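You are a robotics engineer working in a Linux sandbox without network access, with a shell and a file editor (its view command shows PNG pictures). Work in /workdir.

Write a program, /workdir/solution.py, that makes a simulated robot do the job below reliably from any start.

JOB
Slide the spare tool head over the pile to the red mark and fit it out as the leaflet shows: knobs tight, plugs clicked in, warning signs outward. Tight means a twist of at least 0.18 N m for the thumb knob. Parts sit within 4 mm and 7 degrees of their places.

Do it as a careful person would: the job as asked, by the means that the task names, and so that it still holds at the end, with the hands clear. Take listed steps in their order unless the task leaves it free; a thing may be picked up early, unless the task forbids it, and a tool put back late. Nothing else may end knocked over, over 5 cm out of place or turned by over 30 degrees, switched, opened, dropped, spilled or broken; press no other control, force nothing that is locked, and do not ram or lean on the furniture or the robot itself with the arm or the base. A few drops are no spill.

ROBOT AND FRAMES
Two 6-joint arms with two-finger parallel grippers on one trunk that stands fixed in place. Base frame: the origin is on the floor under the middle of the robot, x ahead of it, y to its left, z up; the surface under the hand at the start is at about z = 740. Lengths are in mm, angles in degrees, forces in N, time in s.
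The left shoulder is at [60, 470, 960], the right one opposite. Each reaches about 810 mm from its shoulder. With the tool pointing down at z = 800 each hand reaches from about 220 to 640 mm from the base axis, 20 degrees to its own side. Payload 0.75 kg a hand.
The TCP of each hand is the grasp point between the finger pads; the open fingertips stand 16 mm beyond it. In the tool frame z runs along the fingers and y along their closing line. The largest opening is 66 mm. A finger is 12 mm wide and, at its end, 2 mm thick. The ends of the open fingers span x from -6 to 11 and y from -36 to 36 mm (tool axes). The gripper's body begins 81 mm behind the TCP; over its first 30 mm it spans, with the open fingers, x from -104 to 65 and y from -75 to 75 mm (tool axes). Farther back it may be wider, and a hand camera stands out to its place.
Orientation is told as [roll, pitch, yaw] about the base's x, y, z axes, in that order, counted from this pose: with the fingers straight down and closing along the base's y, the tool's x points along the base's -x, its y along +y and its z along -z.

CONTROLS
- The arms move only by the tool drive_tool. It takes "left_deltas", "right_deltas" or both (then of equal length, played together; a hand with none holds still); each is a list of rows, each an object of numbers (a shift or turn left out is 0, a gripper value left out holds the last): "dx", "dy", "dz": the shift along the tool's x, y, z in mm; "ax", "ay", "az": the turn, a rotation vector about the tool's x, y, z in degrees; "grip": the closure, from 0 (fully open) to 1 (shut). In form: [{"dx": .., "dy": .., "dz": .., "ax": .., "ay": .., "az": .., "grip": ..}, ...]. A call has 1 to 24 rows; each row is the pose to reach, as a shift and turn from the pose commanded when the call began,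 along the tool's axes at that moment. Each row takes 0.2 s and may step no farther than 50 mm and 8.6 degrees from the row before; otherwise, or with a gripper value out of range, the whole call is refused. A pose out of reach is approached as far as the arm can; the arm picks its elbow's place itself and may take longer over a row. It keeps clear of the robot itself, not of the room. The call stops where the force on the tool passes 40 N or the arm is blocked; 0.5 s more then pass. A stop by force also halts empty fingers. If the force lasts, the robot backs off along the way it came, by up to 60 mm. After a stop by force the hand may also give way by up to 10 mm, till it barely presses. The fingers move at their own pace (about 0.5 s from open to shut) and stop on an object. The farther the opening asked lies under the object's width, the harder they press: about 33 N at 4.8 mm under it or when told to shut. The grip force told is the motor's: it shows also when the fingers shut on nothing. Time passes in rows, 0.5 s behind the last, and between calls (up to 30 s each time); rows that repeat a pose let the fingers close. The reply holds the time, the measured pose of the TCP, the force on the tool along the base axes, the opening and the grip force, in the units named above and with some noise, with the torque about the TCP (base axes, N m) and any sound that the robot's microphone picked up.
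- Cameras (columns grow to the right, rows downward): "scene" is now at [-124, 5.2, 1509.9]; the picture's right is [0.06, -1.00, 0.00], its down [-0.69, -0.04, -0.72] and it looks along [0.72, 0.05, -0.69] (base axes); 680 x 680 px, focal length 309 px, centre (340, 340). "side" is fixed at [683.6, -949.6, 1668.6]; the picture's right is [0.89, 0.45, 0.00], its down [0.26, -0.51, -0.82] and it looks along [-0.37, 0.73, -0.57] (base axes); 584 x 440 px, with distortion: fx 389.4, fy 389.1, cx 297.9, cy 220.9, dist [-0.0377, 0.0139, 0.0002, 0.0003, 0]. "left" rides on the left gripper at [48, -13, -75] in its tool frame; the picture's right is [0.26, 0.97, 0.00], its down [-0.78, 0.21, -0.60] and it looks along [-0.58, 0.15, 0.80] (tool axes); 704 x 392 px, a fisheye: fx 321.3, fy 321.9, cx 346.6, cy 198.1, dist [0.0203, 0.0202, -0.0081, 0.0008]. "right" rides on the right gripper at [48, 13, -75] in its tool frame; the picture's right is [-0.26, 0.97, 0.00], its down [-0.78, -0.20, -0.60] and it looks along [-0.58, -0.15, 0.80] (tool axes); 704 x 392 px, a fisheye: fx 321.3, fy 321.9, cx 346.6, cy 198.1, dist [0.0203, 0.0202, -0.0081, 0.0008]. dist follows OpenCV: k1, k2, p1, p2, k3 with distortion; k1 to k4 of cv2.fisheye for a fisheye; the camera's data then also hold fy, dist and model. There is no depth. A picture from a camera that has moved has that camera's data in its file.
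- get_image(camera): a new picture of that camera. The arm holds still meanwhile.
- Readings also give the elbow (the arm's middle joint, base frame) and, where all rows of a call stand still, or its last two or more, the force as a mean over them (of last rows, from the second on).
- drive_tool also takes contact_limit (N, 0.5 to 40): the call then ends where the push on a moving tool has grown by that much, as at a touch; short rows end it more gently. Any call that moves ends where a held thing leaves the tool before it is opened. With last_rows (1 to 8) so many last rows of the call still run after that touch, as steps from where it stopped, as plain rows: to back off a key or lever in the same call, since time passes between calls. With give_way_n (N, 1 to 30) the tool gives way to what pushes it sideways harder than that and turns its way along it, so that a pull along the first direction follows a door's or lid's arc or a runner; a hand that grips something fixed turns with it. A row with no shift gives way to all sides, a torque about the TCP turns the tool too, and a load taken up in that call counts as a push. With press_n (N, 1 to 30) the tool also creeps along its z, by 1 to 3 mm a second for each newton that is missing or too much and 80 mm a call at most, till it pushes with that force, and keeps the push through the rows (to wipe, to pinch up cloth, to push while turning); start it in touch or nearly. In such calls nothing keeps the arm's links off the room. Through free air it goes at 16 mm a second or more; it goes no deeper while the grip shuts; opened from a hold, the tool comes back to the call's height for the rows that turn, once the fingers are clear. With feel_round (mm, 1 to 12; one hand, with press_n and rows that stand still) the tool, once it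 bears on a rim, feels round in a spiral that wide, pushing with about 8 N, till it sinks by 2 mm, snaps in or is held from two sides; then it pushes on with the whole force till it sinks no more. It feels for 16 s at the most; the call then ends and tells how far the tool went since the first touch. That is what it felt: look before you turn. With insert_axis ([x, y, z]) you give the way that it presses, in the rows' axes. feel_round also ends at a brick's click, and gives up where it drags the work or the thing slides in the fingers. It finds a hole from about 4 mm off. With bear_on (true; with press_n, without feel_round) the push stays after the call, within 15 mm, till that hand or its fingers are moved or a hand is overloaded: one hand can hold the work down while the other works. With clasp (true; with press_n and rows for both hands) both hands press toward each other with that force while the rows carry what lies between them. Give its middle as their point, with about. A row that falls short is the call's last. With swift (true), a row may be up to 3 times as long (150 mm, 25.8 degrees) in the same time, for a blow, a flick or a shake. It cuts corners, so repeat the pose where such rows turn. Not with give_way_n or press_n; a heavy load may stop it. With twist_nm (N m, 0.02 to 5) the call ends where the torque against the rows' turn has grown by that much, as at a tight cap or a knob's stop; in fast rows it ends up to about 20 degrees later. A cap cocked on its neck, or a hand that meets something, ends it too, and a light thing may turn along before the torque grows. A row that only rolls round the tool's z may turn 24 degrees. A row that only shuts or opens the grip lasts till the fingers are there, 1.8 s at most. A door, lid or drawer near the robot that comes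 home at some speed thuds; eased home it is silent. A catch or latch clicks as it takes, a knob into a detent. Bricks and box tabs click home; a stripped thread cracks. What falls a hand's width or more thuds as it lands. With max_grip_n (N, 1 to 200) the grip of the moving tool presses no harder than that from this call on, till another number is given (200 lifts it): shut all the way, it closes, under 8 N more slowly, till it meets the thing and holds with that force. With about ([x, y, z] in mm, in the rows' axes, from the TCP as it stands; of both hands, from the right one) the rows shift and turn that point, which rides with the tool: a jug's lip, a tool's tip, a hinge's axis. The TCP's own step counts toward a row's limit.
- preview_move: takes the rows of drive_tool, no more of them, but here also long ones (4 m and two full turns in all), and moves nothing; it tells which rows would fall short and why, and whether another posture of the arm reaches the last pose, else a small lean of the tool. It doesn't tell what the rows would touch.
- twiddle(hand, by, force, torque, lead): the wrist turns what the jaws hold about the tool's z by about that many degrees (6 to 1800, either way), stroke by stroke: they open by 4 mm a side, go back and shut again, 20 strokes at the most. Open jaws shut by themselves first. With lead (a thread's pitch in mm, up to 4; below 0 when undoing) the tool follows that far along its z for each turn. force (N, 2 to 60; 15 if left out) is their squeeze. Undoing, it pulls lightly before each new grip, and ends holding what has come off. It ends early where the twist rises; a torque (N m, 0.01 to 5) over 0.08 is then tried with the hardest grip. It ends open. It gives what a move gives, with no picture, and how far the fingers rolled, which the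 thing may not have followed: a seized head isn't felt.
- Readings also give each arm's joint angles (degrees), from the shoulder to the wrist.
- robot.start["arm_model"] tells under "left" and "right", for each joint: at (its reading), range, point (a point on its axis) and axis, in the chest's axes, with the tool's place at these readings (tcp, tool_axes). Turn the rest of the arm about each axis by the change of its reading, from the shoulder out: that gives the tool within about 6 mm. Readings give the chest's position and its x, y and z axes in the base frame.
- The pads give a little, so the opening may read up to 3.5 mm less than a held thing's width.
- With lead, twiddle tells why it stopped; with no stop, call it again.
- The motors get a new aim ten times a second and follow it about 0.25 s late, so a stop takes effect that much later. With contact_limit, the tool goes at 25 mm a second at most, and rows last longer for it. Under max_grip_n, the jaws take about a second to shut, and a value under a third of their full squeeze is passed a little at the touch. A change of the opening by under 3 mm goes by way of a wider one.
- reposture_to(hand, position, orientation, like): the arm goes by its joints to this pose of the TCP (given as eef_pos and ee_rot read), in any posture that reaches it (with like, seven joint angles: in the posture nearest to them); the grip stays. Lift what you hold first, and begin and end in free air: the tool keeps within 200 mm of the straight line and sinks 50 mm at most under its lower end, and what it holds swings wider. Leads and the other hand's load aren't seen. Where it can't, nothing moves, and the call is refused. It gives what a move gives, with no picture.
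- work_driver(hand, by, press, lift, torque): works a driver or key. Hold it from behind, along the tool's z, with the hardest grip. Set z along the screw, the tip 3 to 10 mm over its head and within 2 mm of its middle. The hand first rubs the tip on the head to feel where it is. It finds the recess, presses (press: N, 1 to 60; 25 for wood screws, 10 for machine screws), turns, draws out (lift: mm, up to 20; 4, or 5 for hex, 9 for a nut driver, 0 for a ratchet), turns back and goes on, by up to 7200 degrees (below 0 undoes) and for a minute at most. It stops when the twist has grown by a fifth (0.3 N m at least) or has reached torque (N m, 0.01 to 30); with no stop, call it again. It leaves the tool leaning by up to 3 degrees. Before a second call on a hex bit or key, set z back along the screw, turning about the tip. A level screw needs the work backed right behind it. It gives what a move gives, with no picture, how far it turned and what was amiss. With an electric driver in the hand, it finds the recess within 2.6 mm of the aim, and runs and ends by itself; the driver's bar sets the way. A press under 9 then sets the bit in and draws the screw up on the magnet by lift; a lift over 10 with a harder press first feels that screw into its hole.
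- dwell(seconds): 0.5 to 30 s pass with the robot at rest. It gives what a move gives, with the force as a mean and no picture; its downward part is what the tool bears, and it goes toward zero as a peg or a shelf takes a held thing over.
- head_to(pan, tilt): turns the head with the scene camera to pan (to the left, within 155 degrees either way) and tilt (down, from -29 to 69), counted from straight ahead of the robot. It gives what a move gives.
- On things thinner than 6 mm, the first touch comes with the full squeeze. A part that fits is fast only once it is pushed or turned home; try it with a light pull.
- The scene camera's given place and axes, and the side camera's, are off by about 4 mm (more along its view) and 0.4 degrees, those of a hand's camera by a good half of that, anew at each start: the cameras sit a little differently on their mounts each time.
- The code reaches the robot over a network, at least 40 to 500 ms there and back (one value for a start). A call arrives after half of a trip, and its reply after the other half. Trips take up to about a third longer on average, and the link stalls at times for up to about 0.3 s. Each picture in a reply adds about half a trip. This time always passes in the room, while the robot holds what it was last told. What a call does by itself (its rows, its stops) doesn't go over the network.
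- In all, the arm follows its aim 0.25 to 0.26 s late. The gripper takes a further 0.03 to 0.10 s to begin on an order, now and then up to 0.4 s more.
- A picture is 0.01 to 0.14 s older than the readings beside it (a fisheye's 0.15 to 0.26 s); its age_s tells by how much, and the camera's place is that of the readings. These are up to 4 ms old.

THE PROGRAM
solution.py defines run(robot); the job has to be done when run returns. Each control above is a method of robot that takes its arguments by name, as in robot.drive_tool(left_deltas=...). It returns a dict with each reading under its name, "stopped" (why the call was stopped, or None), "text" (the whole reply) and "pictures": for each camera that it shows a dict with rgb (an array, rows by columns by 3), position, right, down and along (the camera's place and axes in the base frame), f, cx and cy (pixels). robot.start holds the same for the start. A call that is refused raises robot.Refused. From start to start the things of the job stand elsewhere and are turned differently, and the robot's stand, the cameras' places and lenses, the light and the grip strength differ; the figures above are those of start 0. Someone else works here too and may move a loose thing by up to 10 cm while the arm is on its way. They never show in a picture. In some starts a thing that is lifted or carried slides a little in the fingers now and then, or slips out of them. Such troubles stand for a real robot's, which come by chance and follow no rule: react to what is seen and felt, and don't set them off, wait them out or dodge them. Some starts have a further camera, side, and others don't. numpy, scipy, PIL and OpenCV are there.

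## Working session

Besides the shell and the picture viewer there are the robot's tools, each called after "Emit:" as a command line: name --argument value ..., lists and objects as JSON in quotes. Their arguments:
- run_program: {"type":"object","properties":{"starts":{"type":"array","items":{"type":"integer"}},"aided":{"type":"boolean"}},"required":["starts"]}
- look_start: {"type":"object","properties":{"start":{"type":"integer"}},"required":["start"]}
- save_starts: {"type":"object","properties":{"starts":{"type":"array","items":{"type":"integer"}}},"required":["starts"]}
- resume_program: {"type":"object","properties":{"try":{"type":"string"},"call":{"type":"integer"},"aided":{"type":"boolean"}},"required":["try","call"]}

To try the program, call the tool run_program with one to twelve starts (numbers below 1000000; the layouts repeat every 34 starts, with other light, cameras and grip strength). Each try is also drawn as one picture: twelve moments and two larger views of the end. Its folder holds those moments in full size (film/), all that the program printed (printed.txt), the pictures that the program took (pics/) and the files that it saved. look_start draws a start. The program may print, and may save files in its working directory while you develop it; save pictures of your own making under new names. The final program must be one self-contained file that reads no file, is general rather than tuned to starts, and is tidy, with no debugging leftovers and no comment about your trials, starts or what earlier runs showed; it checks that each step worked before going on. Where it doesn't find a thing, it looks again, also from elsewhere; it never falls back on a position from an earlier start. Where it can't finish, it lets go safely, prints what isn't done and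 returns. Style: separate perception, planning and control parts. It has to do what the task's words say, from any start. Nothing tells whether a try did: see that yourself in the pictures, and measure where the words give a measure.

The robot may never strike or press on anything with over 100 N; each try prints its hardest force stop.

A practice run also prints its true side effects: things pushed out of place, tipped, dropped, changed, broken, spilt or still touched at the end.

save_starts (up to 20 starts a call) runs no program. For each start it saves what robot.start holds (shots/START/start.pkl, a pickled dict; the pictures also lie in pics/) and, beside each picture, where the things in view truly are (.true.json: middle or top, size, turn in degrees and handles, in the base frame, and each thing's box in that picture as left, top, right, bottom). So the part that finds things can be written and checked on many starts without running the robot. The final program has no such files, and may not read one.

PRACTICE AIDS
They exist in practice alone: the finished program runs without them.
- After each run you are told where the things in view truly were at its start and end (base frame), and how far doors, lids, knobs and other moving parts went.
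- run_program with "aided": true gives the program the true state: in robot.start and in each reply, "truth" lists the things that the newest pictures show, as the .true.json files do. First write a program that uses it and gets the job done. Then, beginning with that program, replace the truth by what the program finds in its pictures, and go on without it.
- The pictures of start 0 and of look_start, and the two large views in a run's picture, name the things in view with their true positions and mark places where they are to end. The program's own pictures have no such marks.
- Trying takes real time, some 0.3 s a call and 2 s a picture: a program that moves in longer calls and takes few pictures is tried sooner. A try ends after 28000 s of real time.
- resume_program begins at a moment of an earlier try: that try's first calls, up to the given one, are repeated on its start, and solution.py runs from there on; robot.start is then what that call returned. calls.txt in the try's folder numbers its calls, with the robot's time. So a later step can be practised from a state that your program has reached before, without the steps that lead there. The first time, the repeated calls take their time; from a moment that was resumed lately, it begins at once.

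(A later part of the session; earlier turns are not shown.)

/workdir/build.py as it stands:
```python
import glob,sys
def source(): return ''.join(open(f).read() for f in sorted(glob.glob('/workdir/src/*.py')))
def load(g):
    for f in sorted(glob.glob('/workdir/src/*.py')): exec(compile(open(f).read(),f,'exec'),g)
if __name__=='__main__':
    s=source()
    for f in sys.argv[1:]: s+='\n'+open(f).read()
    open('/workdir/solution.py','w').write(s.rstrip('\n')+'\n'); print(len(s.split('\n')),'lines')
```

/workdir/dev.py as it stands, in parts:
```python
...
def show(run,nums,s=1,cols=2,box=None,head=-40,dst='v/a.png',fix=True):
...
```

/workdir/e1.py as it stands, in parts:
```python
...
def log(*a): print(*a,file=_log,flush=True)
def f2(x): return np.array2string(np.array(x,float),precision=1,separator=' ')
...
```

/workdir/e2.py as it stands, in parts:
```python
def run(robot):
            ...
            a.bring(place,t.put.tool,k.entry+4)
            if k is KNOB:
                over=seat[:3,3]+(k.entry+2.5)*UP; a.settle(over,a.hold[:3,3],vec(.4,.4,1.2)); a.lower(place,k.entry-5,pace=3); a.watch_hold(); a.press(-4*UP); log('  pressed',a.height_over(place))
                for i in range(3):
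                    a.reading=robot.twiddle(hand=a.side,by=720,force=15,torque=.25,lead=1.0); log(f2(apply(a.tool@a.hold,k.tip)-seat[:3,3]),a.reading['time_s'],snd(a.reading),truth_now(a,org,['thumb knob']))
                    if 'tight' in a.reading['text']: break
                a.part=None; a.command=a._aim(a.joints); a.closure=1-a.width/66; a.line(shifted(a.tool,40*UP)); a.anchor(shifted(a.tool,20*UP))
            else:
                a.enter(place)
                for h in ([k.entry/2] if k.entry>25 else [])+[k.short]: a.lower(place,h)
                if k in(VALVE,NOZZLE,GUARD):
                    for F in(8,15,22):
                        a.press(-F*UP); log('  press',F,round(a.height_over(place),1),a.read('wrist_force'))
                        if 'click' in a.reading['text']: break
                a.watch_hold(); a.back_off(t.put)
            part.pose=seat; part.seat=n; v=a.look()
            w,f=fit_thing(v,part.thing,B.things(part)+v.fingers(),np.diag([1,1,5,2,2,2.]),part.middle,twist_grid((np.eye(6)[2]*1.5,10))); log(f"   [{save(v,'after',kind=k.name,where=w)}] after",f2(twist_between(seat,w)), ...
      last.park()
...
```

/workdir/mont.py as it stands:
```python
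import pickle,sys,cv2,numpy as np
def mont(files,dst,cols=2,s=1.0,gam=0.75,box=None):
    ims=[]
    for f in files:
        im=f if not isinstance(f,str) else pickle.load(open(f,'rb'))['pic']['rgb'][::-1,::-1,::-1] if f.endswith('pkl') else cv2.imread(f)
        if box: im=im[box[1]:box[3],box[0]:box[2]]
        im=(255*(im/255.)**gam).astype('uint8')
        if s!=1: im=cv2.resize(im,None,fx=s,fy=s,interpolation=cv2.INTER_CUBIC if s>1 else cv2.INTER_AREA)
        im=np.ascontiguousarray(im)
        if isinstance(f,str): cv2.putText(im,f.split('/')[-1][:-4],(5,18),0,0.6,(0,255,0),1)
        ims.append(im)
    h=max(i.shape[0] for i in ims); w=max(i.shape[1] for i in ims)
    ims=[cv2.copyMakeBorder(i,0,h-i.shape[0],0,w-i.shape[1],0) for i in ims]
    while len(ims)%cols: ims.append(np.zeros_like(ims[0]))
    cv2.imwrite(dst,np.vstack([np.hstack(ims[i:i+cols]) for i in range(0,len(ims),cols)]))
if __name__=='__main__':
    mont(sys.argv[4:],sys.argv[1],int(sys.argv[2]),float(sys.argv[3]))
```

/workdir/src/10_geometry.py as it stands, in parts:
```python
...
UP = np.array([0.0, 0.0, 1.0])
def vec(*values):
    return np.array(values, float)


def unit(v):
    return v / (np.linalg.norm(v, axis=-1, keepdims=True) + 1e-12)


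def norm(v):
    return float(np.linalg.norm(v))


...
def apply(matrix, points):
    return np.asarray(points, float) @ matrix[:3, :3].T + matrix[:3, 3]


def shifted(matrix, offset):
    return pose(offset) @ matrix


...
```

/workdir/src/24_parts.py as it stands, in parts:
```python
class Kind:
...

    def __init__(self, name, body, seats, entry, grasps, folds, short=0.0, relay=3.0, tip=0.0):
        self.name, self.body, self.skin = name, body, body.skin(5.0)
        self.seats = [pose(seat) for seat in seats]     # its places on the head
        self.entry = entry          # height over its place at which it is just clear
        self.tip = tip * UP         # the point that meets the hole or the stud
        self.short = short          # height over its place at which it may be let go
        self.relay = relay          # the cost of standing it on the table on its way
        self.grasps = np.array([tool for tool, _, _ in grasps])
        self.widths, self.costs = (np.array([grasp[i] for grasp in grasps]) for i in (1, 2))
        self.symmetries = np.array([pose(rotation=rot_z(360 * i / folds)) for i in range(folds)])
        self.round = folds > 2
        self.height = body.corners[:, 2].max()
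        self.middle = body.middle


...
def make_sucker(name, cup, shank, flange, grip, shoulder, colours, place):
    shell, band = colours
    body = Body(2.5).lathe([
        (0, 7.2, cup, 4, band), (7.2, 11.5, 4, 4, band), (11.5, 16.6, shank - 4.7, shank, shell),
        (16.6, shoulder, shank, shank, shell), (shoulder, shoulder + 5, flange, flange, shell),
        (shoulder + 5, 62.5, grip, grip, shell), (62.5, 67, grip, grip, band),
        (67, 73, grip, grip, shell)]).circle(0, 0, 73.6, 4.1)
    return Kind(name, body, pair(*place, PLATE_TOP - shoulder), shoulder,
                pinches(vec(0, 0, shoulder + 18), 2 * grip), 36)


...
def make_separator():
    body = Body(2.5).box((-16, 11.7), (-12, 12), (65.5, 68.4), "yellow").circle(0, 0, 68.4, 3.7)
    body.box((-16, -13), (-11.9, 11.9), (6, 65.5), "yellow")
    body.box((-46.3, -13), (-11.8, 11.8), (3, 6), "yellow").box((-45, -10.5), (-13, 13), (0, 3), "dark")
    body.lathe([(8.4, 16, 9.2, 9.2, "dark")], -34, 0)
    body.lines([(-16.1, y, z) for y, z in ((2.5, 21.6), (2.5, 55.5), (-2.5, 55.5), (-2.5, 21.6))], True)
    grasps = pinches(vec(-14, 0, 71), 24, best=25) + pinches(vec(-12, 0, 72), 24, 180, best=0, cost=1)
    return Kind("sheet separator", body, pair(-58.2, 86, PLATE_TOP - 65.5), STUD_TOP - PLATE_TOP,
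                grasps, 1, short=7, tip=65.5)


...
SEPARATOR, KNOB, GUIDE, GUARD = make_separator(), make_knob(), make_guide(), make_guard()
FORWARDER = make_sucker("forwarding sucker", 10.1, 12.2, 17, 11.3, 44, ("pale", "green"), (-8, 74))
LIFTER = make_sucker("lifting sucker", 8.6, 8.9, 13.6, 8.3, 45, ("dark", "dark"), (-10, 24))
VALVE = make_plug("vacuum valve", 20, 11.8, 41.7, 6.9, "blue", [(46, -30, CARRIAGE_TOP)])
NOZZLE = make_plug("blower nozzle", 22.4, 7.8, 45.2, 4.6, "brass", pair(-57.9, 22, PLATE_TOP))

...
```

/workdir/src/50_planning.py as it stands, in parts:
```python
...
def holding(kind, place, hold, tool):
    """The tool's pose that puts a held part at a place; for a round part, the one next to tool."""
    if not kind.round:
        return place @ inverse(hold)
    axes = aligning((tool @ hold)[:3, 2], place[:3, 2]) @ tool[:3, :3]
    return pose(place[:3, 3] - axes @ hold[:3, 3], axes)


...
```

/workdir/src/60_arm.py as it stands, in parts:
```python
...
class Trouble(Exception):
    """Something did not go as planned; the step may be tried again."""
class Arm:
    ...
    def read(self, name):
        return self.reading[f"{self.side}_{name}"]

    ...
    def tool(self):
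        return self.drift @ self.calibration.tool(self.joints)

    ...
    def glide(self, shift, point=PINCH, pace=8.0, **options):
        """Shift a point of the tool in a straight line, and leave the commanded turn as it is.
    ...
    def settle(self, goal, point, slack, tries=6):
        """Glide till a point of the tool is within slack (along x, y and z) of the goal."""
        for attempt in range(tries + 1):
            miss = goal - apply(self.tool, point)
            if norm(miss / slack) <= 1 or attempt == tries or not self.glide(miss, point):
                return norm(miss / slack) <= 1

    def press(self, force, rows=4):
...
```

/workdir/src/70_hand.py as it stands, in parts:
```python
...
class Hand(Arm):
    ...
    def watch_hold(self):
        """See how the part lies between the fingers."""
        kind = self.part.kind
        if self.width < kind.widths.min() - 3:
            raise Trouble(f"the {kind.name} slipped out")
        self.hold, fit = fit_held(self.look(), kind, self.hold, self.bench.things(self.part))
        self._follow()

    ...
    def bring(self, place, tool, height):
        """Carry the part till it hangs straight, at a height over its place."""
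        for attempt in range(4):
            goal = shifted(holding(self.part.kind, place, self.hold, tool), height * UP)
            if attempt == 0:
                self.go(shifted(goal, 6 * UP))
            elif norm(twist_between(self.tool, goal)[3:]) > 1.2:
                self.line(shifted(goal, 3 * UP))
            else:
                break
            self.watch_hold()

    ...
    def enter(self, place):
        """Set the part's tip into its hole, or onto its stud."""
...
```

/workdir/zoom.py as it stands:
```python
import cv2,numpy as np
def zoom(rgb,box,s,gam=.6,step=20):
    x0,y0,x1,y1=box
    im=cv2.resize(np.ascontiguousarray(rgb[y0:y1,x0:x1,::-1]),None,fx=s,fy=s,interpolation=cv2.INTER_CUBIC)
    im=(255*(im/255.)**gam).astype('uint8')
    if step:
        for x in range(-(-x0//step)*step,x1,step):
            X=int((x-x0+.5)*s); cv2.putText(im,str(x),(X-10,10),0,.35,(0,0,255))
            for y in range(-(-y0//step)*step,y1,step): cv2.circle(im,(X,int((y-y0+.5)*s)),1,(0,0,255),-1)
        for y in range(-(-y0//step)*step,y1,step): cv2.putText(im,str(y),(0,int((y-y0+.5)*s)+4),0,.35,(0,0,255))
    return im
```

View /workdir/v/a.png

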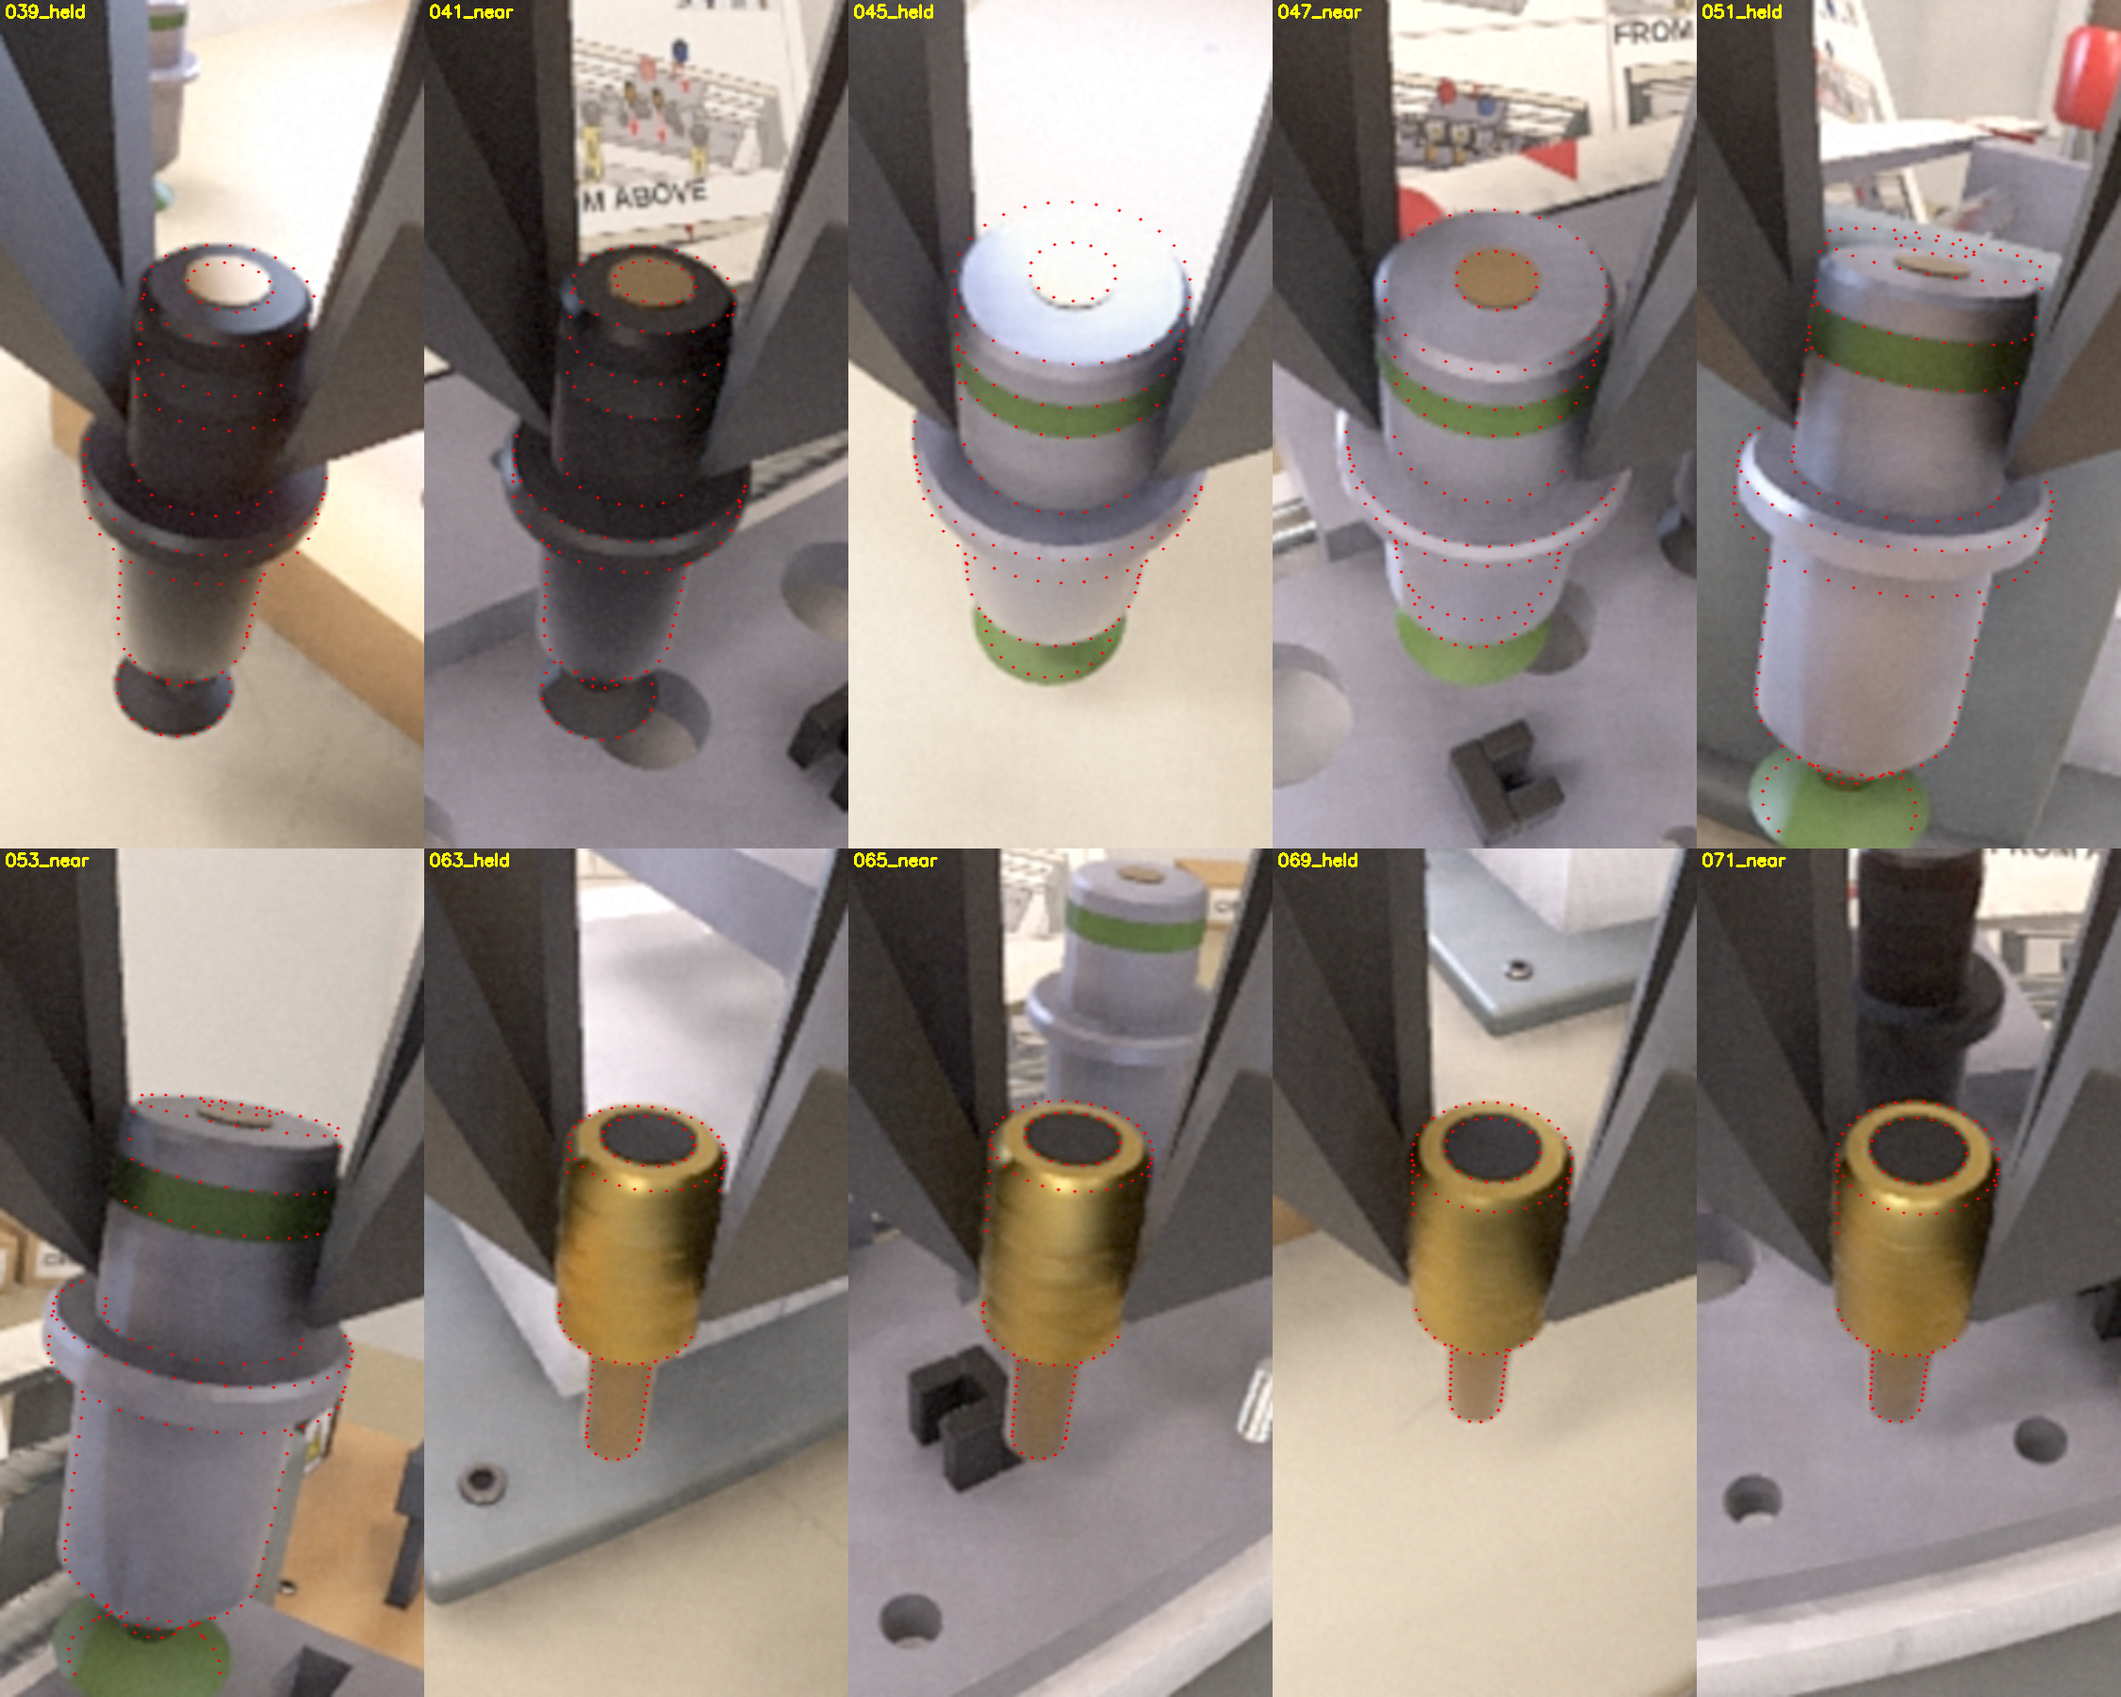

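```bash
cd /workdir && python - <<'E'
s=open('/workdir/src/24_parts.py').read()
s=s.replace("relay=3.0, tip=0.0):","relay=3.0, tip=0.0,\n                 lead_in=0.0):")
s=s.replace("        self.short = short ","        self.lead_in = vec(-lead_in, 0, 0)      # where it comes down, before its place\n        self.short = short ")
s=s.replace("short=7, tip=65.5)","short=7, tip=65.5, lead_in=14)")
s=s.replace('10.1, 12.2, 17, 11.3, 44','11.3, 12.0, 16.5, 11.0, 44').replace('8.6, 8.9, 13.6, 8.3, 45','8.5, 9.0, 13.5, 8.0, 45')
s=s.replace("(shoulder, shoulder + 5, flange, flange, shell),\n        (shoulder + 5, 62.5","(shoulder, shoulder + 4, flange, flange, shell),\n        (shoulder + 4, 62.5")
s=s.replace('22.4, 7.8, 45.2, 4.6','22.2, 7.55, 44.8, 4.5')
open('/workdir/src/24_parts.py','w').write(s)
s=open('/workdir/src/70_hand.py').read()
s=s.replace("goal = shifted(holding(self.part.kind, place, self.hold, tool), height * UP)","goal = shifted(holding(kind, place, self.hold, tool), height * UP + kind.lead_in)")
s=s.replace('''        for attempt in range(4):
            goal = shifted(''','''        kind = self.part.kind
        for attempt in range(4):
            goal = shifted(''')
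open('/workdir/src/70_hand.py','w').write(s)
s=open('/workdir/src/60_arm.py').read()
s=s.replace('''            if norm(miss / slack) <= 1 or attempt == tries or not self.glide(miss, point):
                return norm(miss / slack) <= 1
''','''            if norm(miss / slack) <= 1 or attempt == tries or attempt > 1 and norm(miss) > 3:
                return norm(miss / slack) <= 1
            if not self.glide(miss, point):
                raise Trouble(f"the {self.side} hand met something")
''')
open('/workdir/src/60_arm.py','w').write(s)
s=open('/workdir/e2.py').read()
s=s.replace("                a.enter(place)\n","                a.enter(place); a.watch_hold(); log('   IN bias',f2(apply(a.tool@a.hold,k.tip)-apply(place,k.tip)),'ray',f2(unit(apply(a.hold,k.tip)-a.calibration.seen_mount[:3,3])@a.tool[:3,:3].T))\n")
open('/workdir/e2.py','w').write(s)
E
python build.py e1.py e2.py
```

```text
1601 lines
```

Emit:
run_program --starts '[10]' --aided true

```text
start 10: the program ran to its end; ended at 881 s after 506 calls; force stops 0; side effects: head lift0 is still touched; picture: runs/018_start10/film.png
truly, at the start (base frame, mm): lifting sucker middle [322.0, 340.0, 777.0], turned 90.0 degrees; forwarding sucker middle [534.0, 221.0, 777.0], turned 113.0 degrees; sheet separator middle [514.0, -511.0, 774.0], turned 38.0 degrees; rear guide middle [495.0, -290.0, 777.0], turned -90.0 degrees; lifting sucker middle [332.0, 148.0, 777.0], turned -138.0 degrees; forwarding sucker middle [455.0, 494.0, 777.0], turned 134.0 degrees; sheet separator middle [333.0, -161.0, 774.0], turned -176.0 degrees; rear guide middle [495.0, -380.0, 777.0], turned -90.0 degrees; sucker guard middle [565.0, -335.0, 764.0], turned -90.0 degrees; blower nozzle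 middle [291.0, 268.0, 763.0], turned -2.0 degrees; thumb knob middle [640.0, -373.0, 754.0], turned -20.0 degrees; blower nozzle middle [391.0, 182.0, 763.0], turned -4.0 degrees; thumb knob middle [396.0, -297.0, 754.0], turned 36.0 degrees; vacuum valve middle [330.0, -21.0, 761.0], turned -146.0 degrees; spare tool head middle [489.0, 21.0, 836.0], slid to 0.0 (shut 0.0, open 40.0)
truly, at the end (base frame, mm): lifting sucker middle [486.0, -2.0, 877.0], turned 7.0 degrees; forwarding sucker middle [534.0, 221.0, 777.0], turned 113.0 degrees; sheet separator middle [329.0, -79.0, 755.0], turned -90.0 degrees; rear guide middle [495.0, -290.0, 777.0], turned -90.0 degrees; lifting sucker middle [503.0, -7.0, 861.0], turned -150.0 degrees; forwarding sucker middle [455.0, 494.0, 777.0], turned 134.0 degrees; sheet separator middle [415.0, 102.0, 809.0], turned -92.0 degrees; rear guide middle [495.0, -380.0, 777.0], turned -90.0 degrees; sucker guard middle [565.0, -335.0, 764.0], turned -90.0 degrees; blower nozzle middle [291.0, 268.0, 763.0], turned -2.0 degrees; thumb knob middle [432.0, 100.0, 864.0], turned -3.0 degrees; blower nozzle middle [391.0, 182.0, 763.0], turned -4.0 degrees; thumb knob middle [432.0, -72.0, 863.0], turned -135.0 degrees; vacuum valve middle [330.0, -21.0, 761.0], turned -146.0 degrees; spare tool head middle [489.0, 15.0, 836.0], slid to 5.6 (shut 0.0, open 40.0); leaflet middle [746.0, -43.0, 873.0], turned -100.0 degrees
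truly, parts that move: spare tool head slides from 0 (shut) to 40 (open) mm: 0 at the start, 0 to 40.9 on the way, 5.6 at the end
```

```bash
cd /workdir && cat runs/018*/log.txt | cut -c1-260
```

```text
left [0.72, 0.64, 0.71, 0.69, 0.68, 0.69] [-0.    0.03 -0.07  0.34 -1.62  1.86] [ 0.83 -0.68 -1.2  -0.16 -0.04 -0.4 ] [0.02 0.05 0.06 0.03 0.01 0.01]
right [0.72, 0.76, 0.69, 0.66, 0.64, 0.7] [ 0.1   0.14 -0.08 -5.47 -0.39 -0.28] [-0.92  1.24 -0.04  0.06 -0.14  0.16] [0.05 0.06 0.06 0.02 0.02 0.03]
slid -40.135215764022746 [('spare tool head', '[ -1. -39.  96.]', None, None)]
== sheet separator 0 right lean 10 t 55.6
   [13] pre [-0.6 -0.5 -0.5 -0.3  0.1  0.5] 0.7 313 cam (0.65, 127)
   [14] held [-0.4  0.2  0.4  2.6  0.8  0. ] 0.59 302 cam None w 23.7
   [15] held [-1.7 -0.6  1.1 -0.8  2.7 -0.2] 0.65 300 cam (0.76, 447, '[1.6 2.9 1.8]') w 23.7
   [16] held [-0.  -0.   0.1  0.   0.   0. ] 0.65 300 cam (0.78, 406, '[1.6 3.  1.8]') w 23.7
   [17] held [-0.1  0.1  0.2  0.1 -0.2  0. ] 0.6 297 cam (0.73, 400, '[1.4 2.8 1.7]') w 23.7
   lower to 10.8 [ 0.1  0.1 10.8] [4.5, 6.7, 8.1]
   [18] held [ 0.7  0.2  0.4  0.4 -4.7  0.7] 0.63 297 cam (0.73, 415, '[1.3 2.6 1.6]') w 23.7
   IN bias [-0.2  0.1 11.9] ray [ 0.7 -0.1 -0.7]
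   lower to 7 [-0.   0.6 11.5] [1.5, 4.0, 15.5]
   [19] held [ 2.5 -0.1 -1.  -0.2 -3.6 -0.3] 0.66 289 cam (0.72, 409, '[1.3 2.5 1.6]') w 23.4
   [20] after [-0.2 -2.2 -4.7 -0.9 -0.1 -0.4] 0.17 [('sheet separator', '[-161.  -99.   15.]', -90.0, 117), ('sheet separator', '[-157. -181.   34.]', -176.0, 0), ('spare tool head', '[ -1. -39.  96.]', None, None)]
== sheet separator 1 left lean 40 t 81.8
   [21] pre [-0.5 -4.9 -0.8  0.2  0.3  0.3] 0.71 168 cam (0.6, 234)
   [22] held [ 0.3  0.1 -0.7  0.5  0.2 -1.5] 0.6 170 cam (0.65, 196, '[3.3 4.  2.1]') w 23.4
   [23] held [ 0.9 -0.1 -1.5 -0.4 -0.8 -0.8] 0.64 172 cam (0.71, 443, '[1.5 3.  1.9]') w 23.4
   [24] held [-0.3  0.   0.5 -0.1  0.6 -0.1] 0.63 163 cam (0.66, 376, '[1.3 2.7 1.7]') w 23.4
   lower to 10.8 [ 0.5  1.7 10.5] [3.4, -6.8, 2.4]
   [25] held [-0.  -0.1  0.  -0.1  0.1  0.1] 0.59 152 cam (0.64, 376, '[1.4 3.  1.5]') w 23.4
   IN bias [ 0.4  1.4 10.6] ray [ 0.9  0.1 -0.3]
   lower to 7 [0.6 1.3 8.1] [-5.0, 12.4, 0.9]
   [26] held [ 0.1  0.  -0.2  0.2 -0.5  0.2] 0.58 153 cam (0.63, 376, '[1.4 2.7 1.5]') w 23.4
   [27] after [-0.3  1.7  0.1  1.   2.2 -3.5] 0.69 [('sheet separator', '[-161.  -99.   15.]', -90.0, 117), ('sheet separator', '[-76.  48.  69.]', -95.0, 2), ('spare tool head', '[ -1. -39.  96.]', None, None)]
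== thumb knob 0 right lean 0 t 135.5
   [28] pre [ 0.4 -0.7 -0.7 -0.1  0.  -0. ] 0.6 149 cam (0.56, 95)
   [29] held [-1.4 -0.   1.7  0.3  0.9 -0.1] 0.57 144 cam (0.63, 62, '[4.9 5.1 5.1]') w 28.6
   [30] held [ 0.1  0.  -0.4 -0.2  0.1 -0. ] 0.51 145 cam (0.68, 415, '[2.  2.1 1.9]') w 28.6
   lower to 7.8 [ 0.6 -1.1  9.5] [4.6, 3.6, 4.2]
   [31] held [-0.1 -0.   0.1 -0.2 -0.1  0. ] 0.51 144 cam (0.69, 401, '[1.8 1.8 1.7]') w 28.6
  pressed 5.589736051848988
[ 0.2  1.3 14.5] 241.0 ['fingers rolled: 153.0', 'strokes: 5', 'stopped: the arm has no room for the strokes'] [('thumb knob', '[ 150. -393.   14.]', -20.0, 0), ('thumb knob', '[ -58. -126.  124.]', -102.0, 0)]
[0.6 2.9 0.3] 298.2 ['fingers rolled: 32.0', 'strokes: 3', 'stopped: the arm has no room for the strokes'] [('thumb knob', '[ 150. -393.   14.]', -20.0, 0), ('thumb knob', '[ -58. -126.  123.]', -135.0, 0)]
[ -0.2   4.8 -17.1] 365.5 ['fingers rolled: 3.0', 'strokes: 3'] [('thumb knob', '[ 150. -393.   14.]', -20.0, 0), ('thumb knob', '[ -58. -126.  123.]', -135.0, 0)]
   [32] after [ 0.3 -1.1  4.6  0.  -1.2 -0.1] 0.65 [('thumb knob', '[ 150. -393.   14.]', -20.0, 0), ('thumb knob', '[ -58. -126.  123.]', -135.0, 0), ('spare tool head', '[ -1. -39.  96.]', None, None)]
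== thumb knob 1 right lean 30 t 369.1
   [33] pre [ 1.  -1.2 -1.4 -0.1 -0.   0. ] 0.62 201 cam None
   [34] held [ 0.2 -0.1  1.4 -0.5  2.2  0.3] 0.6 197 cam None w 28.1
   [35] held [ 0.1  0.1 -0.2  0.3 -0.6 -0.2] 0.57 197 cam (0.63, 359, '[1.9 1.8 2.3]') w 28.1
   lower to 7.8 [ 1.4 -0.2  8.7] [3.9, 5.7, 4.3]
   [36] held [ 0.   0.   0.   0.1  0.1 -0. ] 0.55 197 cam (0.64, 308, '[1.9 1.8 2.3]') w 28.1
  pressed 5.94911837953741
[-4.2  4.5 13.9] 422.1 ['fingers rolled: 24.0', 'strokes: 2', 'stopped: the twist at the wrist rose to the torque asked for'] [('thumb knob', '[-58.  47. 124.]', 14.0, 0), ('thumb knob', '[ -58. -125.  123.]', -135.0, 0)]
[ 7.2 18.1 24.9] 442.0 ['fingers rolled: 38.0', 'strokes: 1', 'stopped: the grip shut on nothing'] [('thumb knob', '[-58.  67. 124.]', -3.0, 0), ('thumb knob', '[ -58. -105.  123.]', -135.0, 0)]
[ 7.2 18.2 24.7] 444.8 ['fingers rolled: 0.0', 'strokes: 0', 'stopped: the jaws are shut, and hold nothing'] [('thumb knob', '[-58.  67. 124.]', -3.0, 0), ('thumb knob', '[ -58. -105.  123.]', -135.0, 0)]
   [37] after [  1.7  -1.7 -16.1  -0.3  -0.1   0. ] 0.21 [('thumb knob', '[-58.  67. 124.]', -3.0, 0), ('thumb knob', '[ -58. -105.  123.]', -135.0, 0), ('spare tool head', '[ -1. -18.  96.]', None, None)]
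== lifting sucker 0 right lean 30 t 448.3
   [38] pre [-0.1  0.4  0.2  0.  -0.2 -0. ] 0.48 155 cam (0.49, 150)
   [39] held [-0.3  0.2 -2.  -0.1  0.5  0.1] 0.44 164 cam None w 15.3
   [40] held [ 0.1 -0.1  0.1 -0.1  0.2  0. ] 0.38 167 cam None w 15.3
   [41] held [-0.1 -0.   0.3 -0.2  0.3  0.1] 0.41 165 cam None w 15.3
   lower to 40 [ 2.1  1.9 45. ] [11.5, 10.6, 9.7]
   [42] held [-0.8 -0.2  0.4  0.   3.1  0.2] 0.4 171 cam None w 15.3
   lower to 40 [ 2.5  2.4 44.8] [10.8, 9.9, 9.5]
   [43] held [-0.3  0.  -0.5  0.1  2.7 -0.1] 0.38 171 cam None w 15.3
   lower to 40 [ 4.4  2.9 45.2] [9.3, 9.3, 11.7]
   [44] held [ 1.   0.3 -2.5  0.4  1.9  0.2] 0.38 180 cam None w 15.3
   lower to 40 [ 2.6  3.1 46.8] [12.0, 10.5, 11.7]
   [45] held [ 0.   0.  -0.2  0.3  1.9 -0.2] 0.37 185 cam None w 15.6
   lower to 40 [ 3.   4.8 46.6] [11.7, 11.0, 13.2]
   [46] held [ 1.6  0.1 -1.   0.   0.6  0.1] 0.37 184 cam None w 15.6
   lower to 40 [ 1.3  3.6 46.3] [10.7, 10.7, 10.1]
   [47] held [-0.2 -0.   0.7 -0.1  4.4  0. ] 0.42 180 cam None w 15.6
   lower to 40 [ 3.3  2.9 46.4] [10.6, 11.1, 10.0]
   [48] held [-0.   0.2 -0.1  0.5  2.3 -0.2] 0.43 172 cam None w 15.6
   lower to 40 [ 4.2  2.6 45.8] [13.6, 11.2, 9.5]
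   [49] held [-0.   0.  -0.   0.1  4.  -0.1] 0.44 157 cam None w 15.6
   lower to 40 [ 4.2  3.3 45.6] [13.1, 14.3, 8.8]
   [50] held [ 0.1  0.1 -0.2 -0.1  3.7  0.2] 0.4 148 cam None w 15.6
   lower to 40 [ 5.   4.7 45.1] [13.1, 13.8, 10.2]
   [51] held [-2.2 -0.3  1.  -0.5 10.   0.4] 0.41 119 cam None w 15.6
   lower to 40 [ 2.9  4.8 47.9] [14.5, 14.1, 10.2]
   [52] held [-0.4  0.1 -0.9  0.2  3.1 -0.5] 0.44 127 cam None w 15.6
   lower to 40 [ 1.2  4.2 44. ] [16.9, 15.9, 10.0]
   [53] held [ 0.2  0.1 -0.2 -0.  10.2  0.2] 0.5 113 cam None w 15.6
   lower to 40 [-2.3  0.5 40.1] [11.4, 12.2, 5.4]
   [54] held [ 0.3  0.1 -0.7  0.2  9.8 -0.5] 0.38 135 cam None w 15.6
   IN bias [-6.1 -4.6 49.1] ray [ 0.3  0.2 -0.9]
   lower to 22.5 [-2.7  7.5 43.5] [-18.3, -13.4, 15.2]
   lower to 0.0 [ 5.8 20.7 39.1] [2.9, 11.8, 35.2]
   [55] held [ 0.7  0.3 -0.   0.2 14.1  0.3] 0.36 128 cam None w 15.6
   [56] after [0. 0. 0. 0. 0. 0.] 0.0 [('lifting sucker', '[-168.  320.   37.]', 90.0, 0), ('lifting sucker', '[ 10. -24. 121.]', -159.0, 69), ('spare tool head', '[-1. -4. 96.]', None, None)]
== lifting sucker 1 left lean 20 t 184.1
   [57] pre [0.  0.8 0.1 0.1 0.2 0. ] 0.54 167 cam (0.67, 141)
   [58] held [-0.1 -0.2 -0.8 -0.5  0.1  0.3] 0.45 153 cam (0.75, 101, '[5.2 4.5 6.7]') w 15.6
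   [59] held [-1.4  0.1  2.7  0.7  1.5 -0.5] 0.47 153 cam None w 15.6
   [60] held [-0.2 -0.  -0.   0.2  0.2 -0.1] 0.44 139 cam None w 15.6
   [61] held [ 0.   0.1  0.1 -0.1  0.  -0.1] 0.43 153 cam None w 15.6
   lower to 40 [-0.7  0.5 43.8] [14.2, -15.7, 7.5]
   [62] held [-0.2 -0.  -0.3  0.5  2.5 -0.2] 0.4 158 cam None w 15.6
   lower to 40 [-0.5 -0.  43.9] [11.0, -14.9, 10.5]
   [63] held [-0.2  0.2  0.1  0.1  1.1 -0.3] 0.36 142 cam None w 15.6
   lower to 40 [ 0.1  0.7 44.2] [10.3, -10.0, 10.3]
   [64] held [ 0.2 -0.2 -1.  -0.2  2.2  0.4] 0.39 144 cam None w 15.6
   lower to 40 [ 0.2  2.1 45.1] [14.8, -13.8, 8.7]
   [65] held [-0.1 -0.   0.1 -0.   0.1  0. ] 0.42 150 cam None w 15.6
   lower to 40 [-0.5  0.9 45. ] [11.9, -13.8, 10.4]
   [66] held [ 0.6 -0.1 -1.3 -0.2  1.4  0.2] 0.45 161 cam None w 15.6
   lower to 40 [-1.8  0.8 46.1] [15.6, -17.3, 8.6]
   [67] held [ 0.1 -0.  -0.2  0.2 -0.2 -0.1] 0.43 158 cam None w 15.6
   lower to 40 [-1.8 -0.9 45.9] [13.5, -15.0, 10.0]
   [68] held [ 0.   0.1  0.1 -0.  -0.1 -0. ] 0.43 164 cam None w 15.6
   lower to 40 [ 0.5 -0.8 45.8] [12.6, -14.9, 9.8]
   [69] held [-0.1 -0.1 -0.  -0.   0.6  0. ] 0.43 160 cam None w 15.6
   lower to 40 [ 0.6 -1.4 46. ] [12.3, -14.8, 10.7]
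   [70] held [-0.1  0.1  0.   0.   0.2 -0.1] 0.44 159 cam None w 15.6
   lower to 40 [ 1.3  0.5 46.1] [11.9, -12.7, 10.1]
   [71] held [-0.1 -0.   0.1 -0.   1.3  0. ] 0.45 167 cam None w 15.6
   lower to 40 [ 0.5  1.4 46.4] [13.2, -14.9, 9.8]
   [72] held [-0.   0.1  0.1  0.1  0.4 -0.2] 0.42 169 cam None w 15.6
   lower to 40 [-1.1  1.7 46.1] [15.1, -18.0, 7.8]
   [73] held [-1.1  0.2  1.4 -0.2  1.3 -0.2] 0.44 157 cam None w 15.6
   lower to 40 [-1.7  1.7 45.4] [10.8, -10.4, 9.6]
   [74] held [ 0.8 -0.4 -1.2 -0.1  0.2  0.5] 0.46 170 cam None w 15.6
   lower to 40 [-1.2 -1.1 45.9] [10.0, -11.3, 9.6]
   [75] held [ 0.1  0.1 -0.2  0.1  0.2 -0.2] 0.45 170 cam None w 15.6
   lower to 40 [ 0.4 -2.4 46. ] [12.1, -13.2, 11.0]
   [76] held [ 0.1 -0.1 -0.2  0.1  0.7 -0. ] 0.45 170 cam None w 15.6
   lower to 40 [ 0.1 -1.9 46.2] [13.9, -14.3, 12.5]
   [77] held [-0.2  0.1  0.4  0.  -0.2 -0.1] 0.43 169 cam None w 15.6
   lower to 40 [ 2.5 -3.7 45.8] [13.1, -16.8, 13.0]
Traceback (most recent call last):
  File "solution.py", line 1590, in run
    a.enter(place); a.watch_hold(); log('   IN bias',f2(apply(a.tool@a.hold,k.tip)-apply(place,k.tip)),'ray',f2(unit(apply(a.hold,k.tip)-a.calibration.seen_mount[:3,3])@a.tool[:3,:3].T))
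    ~~~~~~~^^^^^^^
  File "solution.py", line 1497, in enter
    raise Trouble(f"the {kind.name} did not go in")
<run_path>.Trouble: the lifting sucker did not go in
```

```bash
cd /workdir && python -c "
from dev import *
show('018',[17,18,19,24,26,27,31,32],s=2,cols=4,box=(210,0,470,392))"
```

```text
(no output)
```

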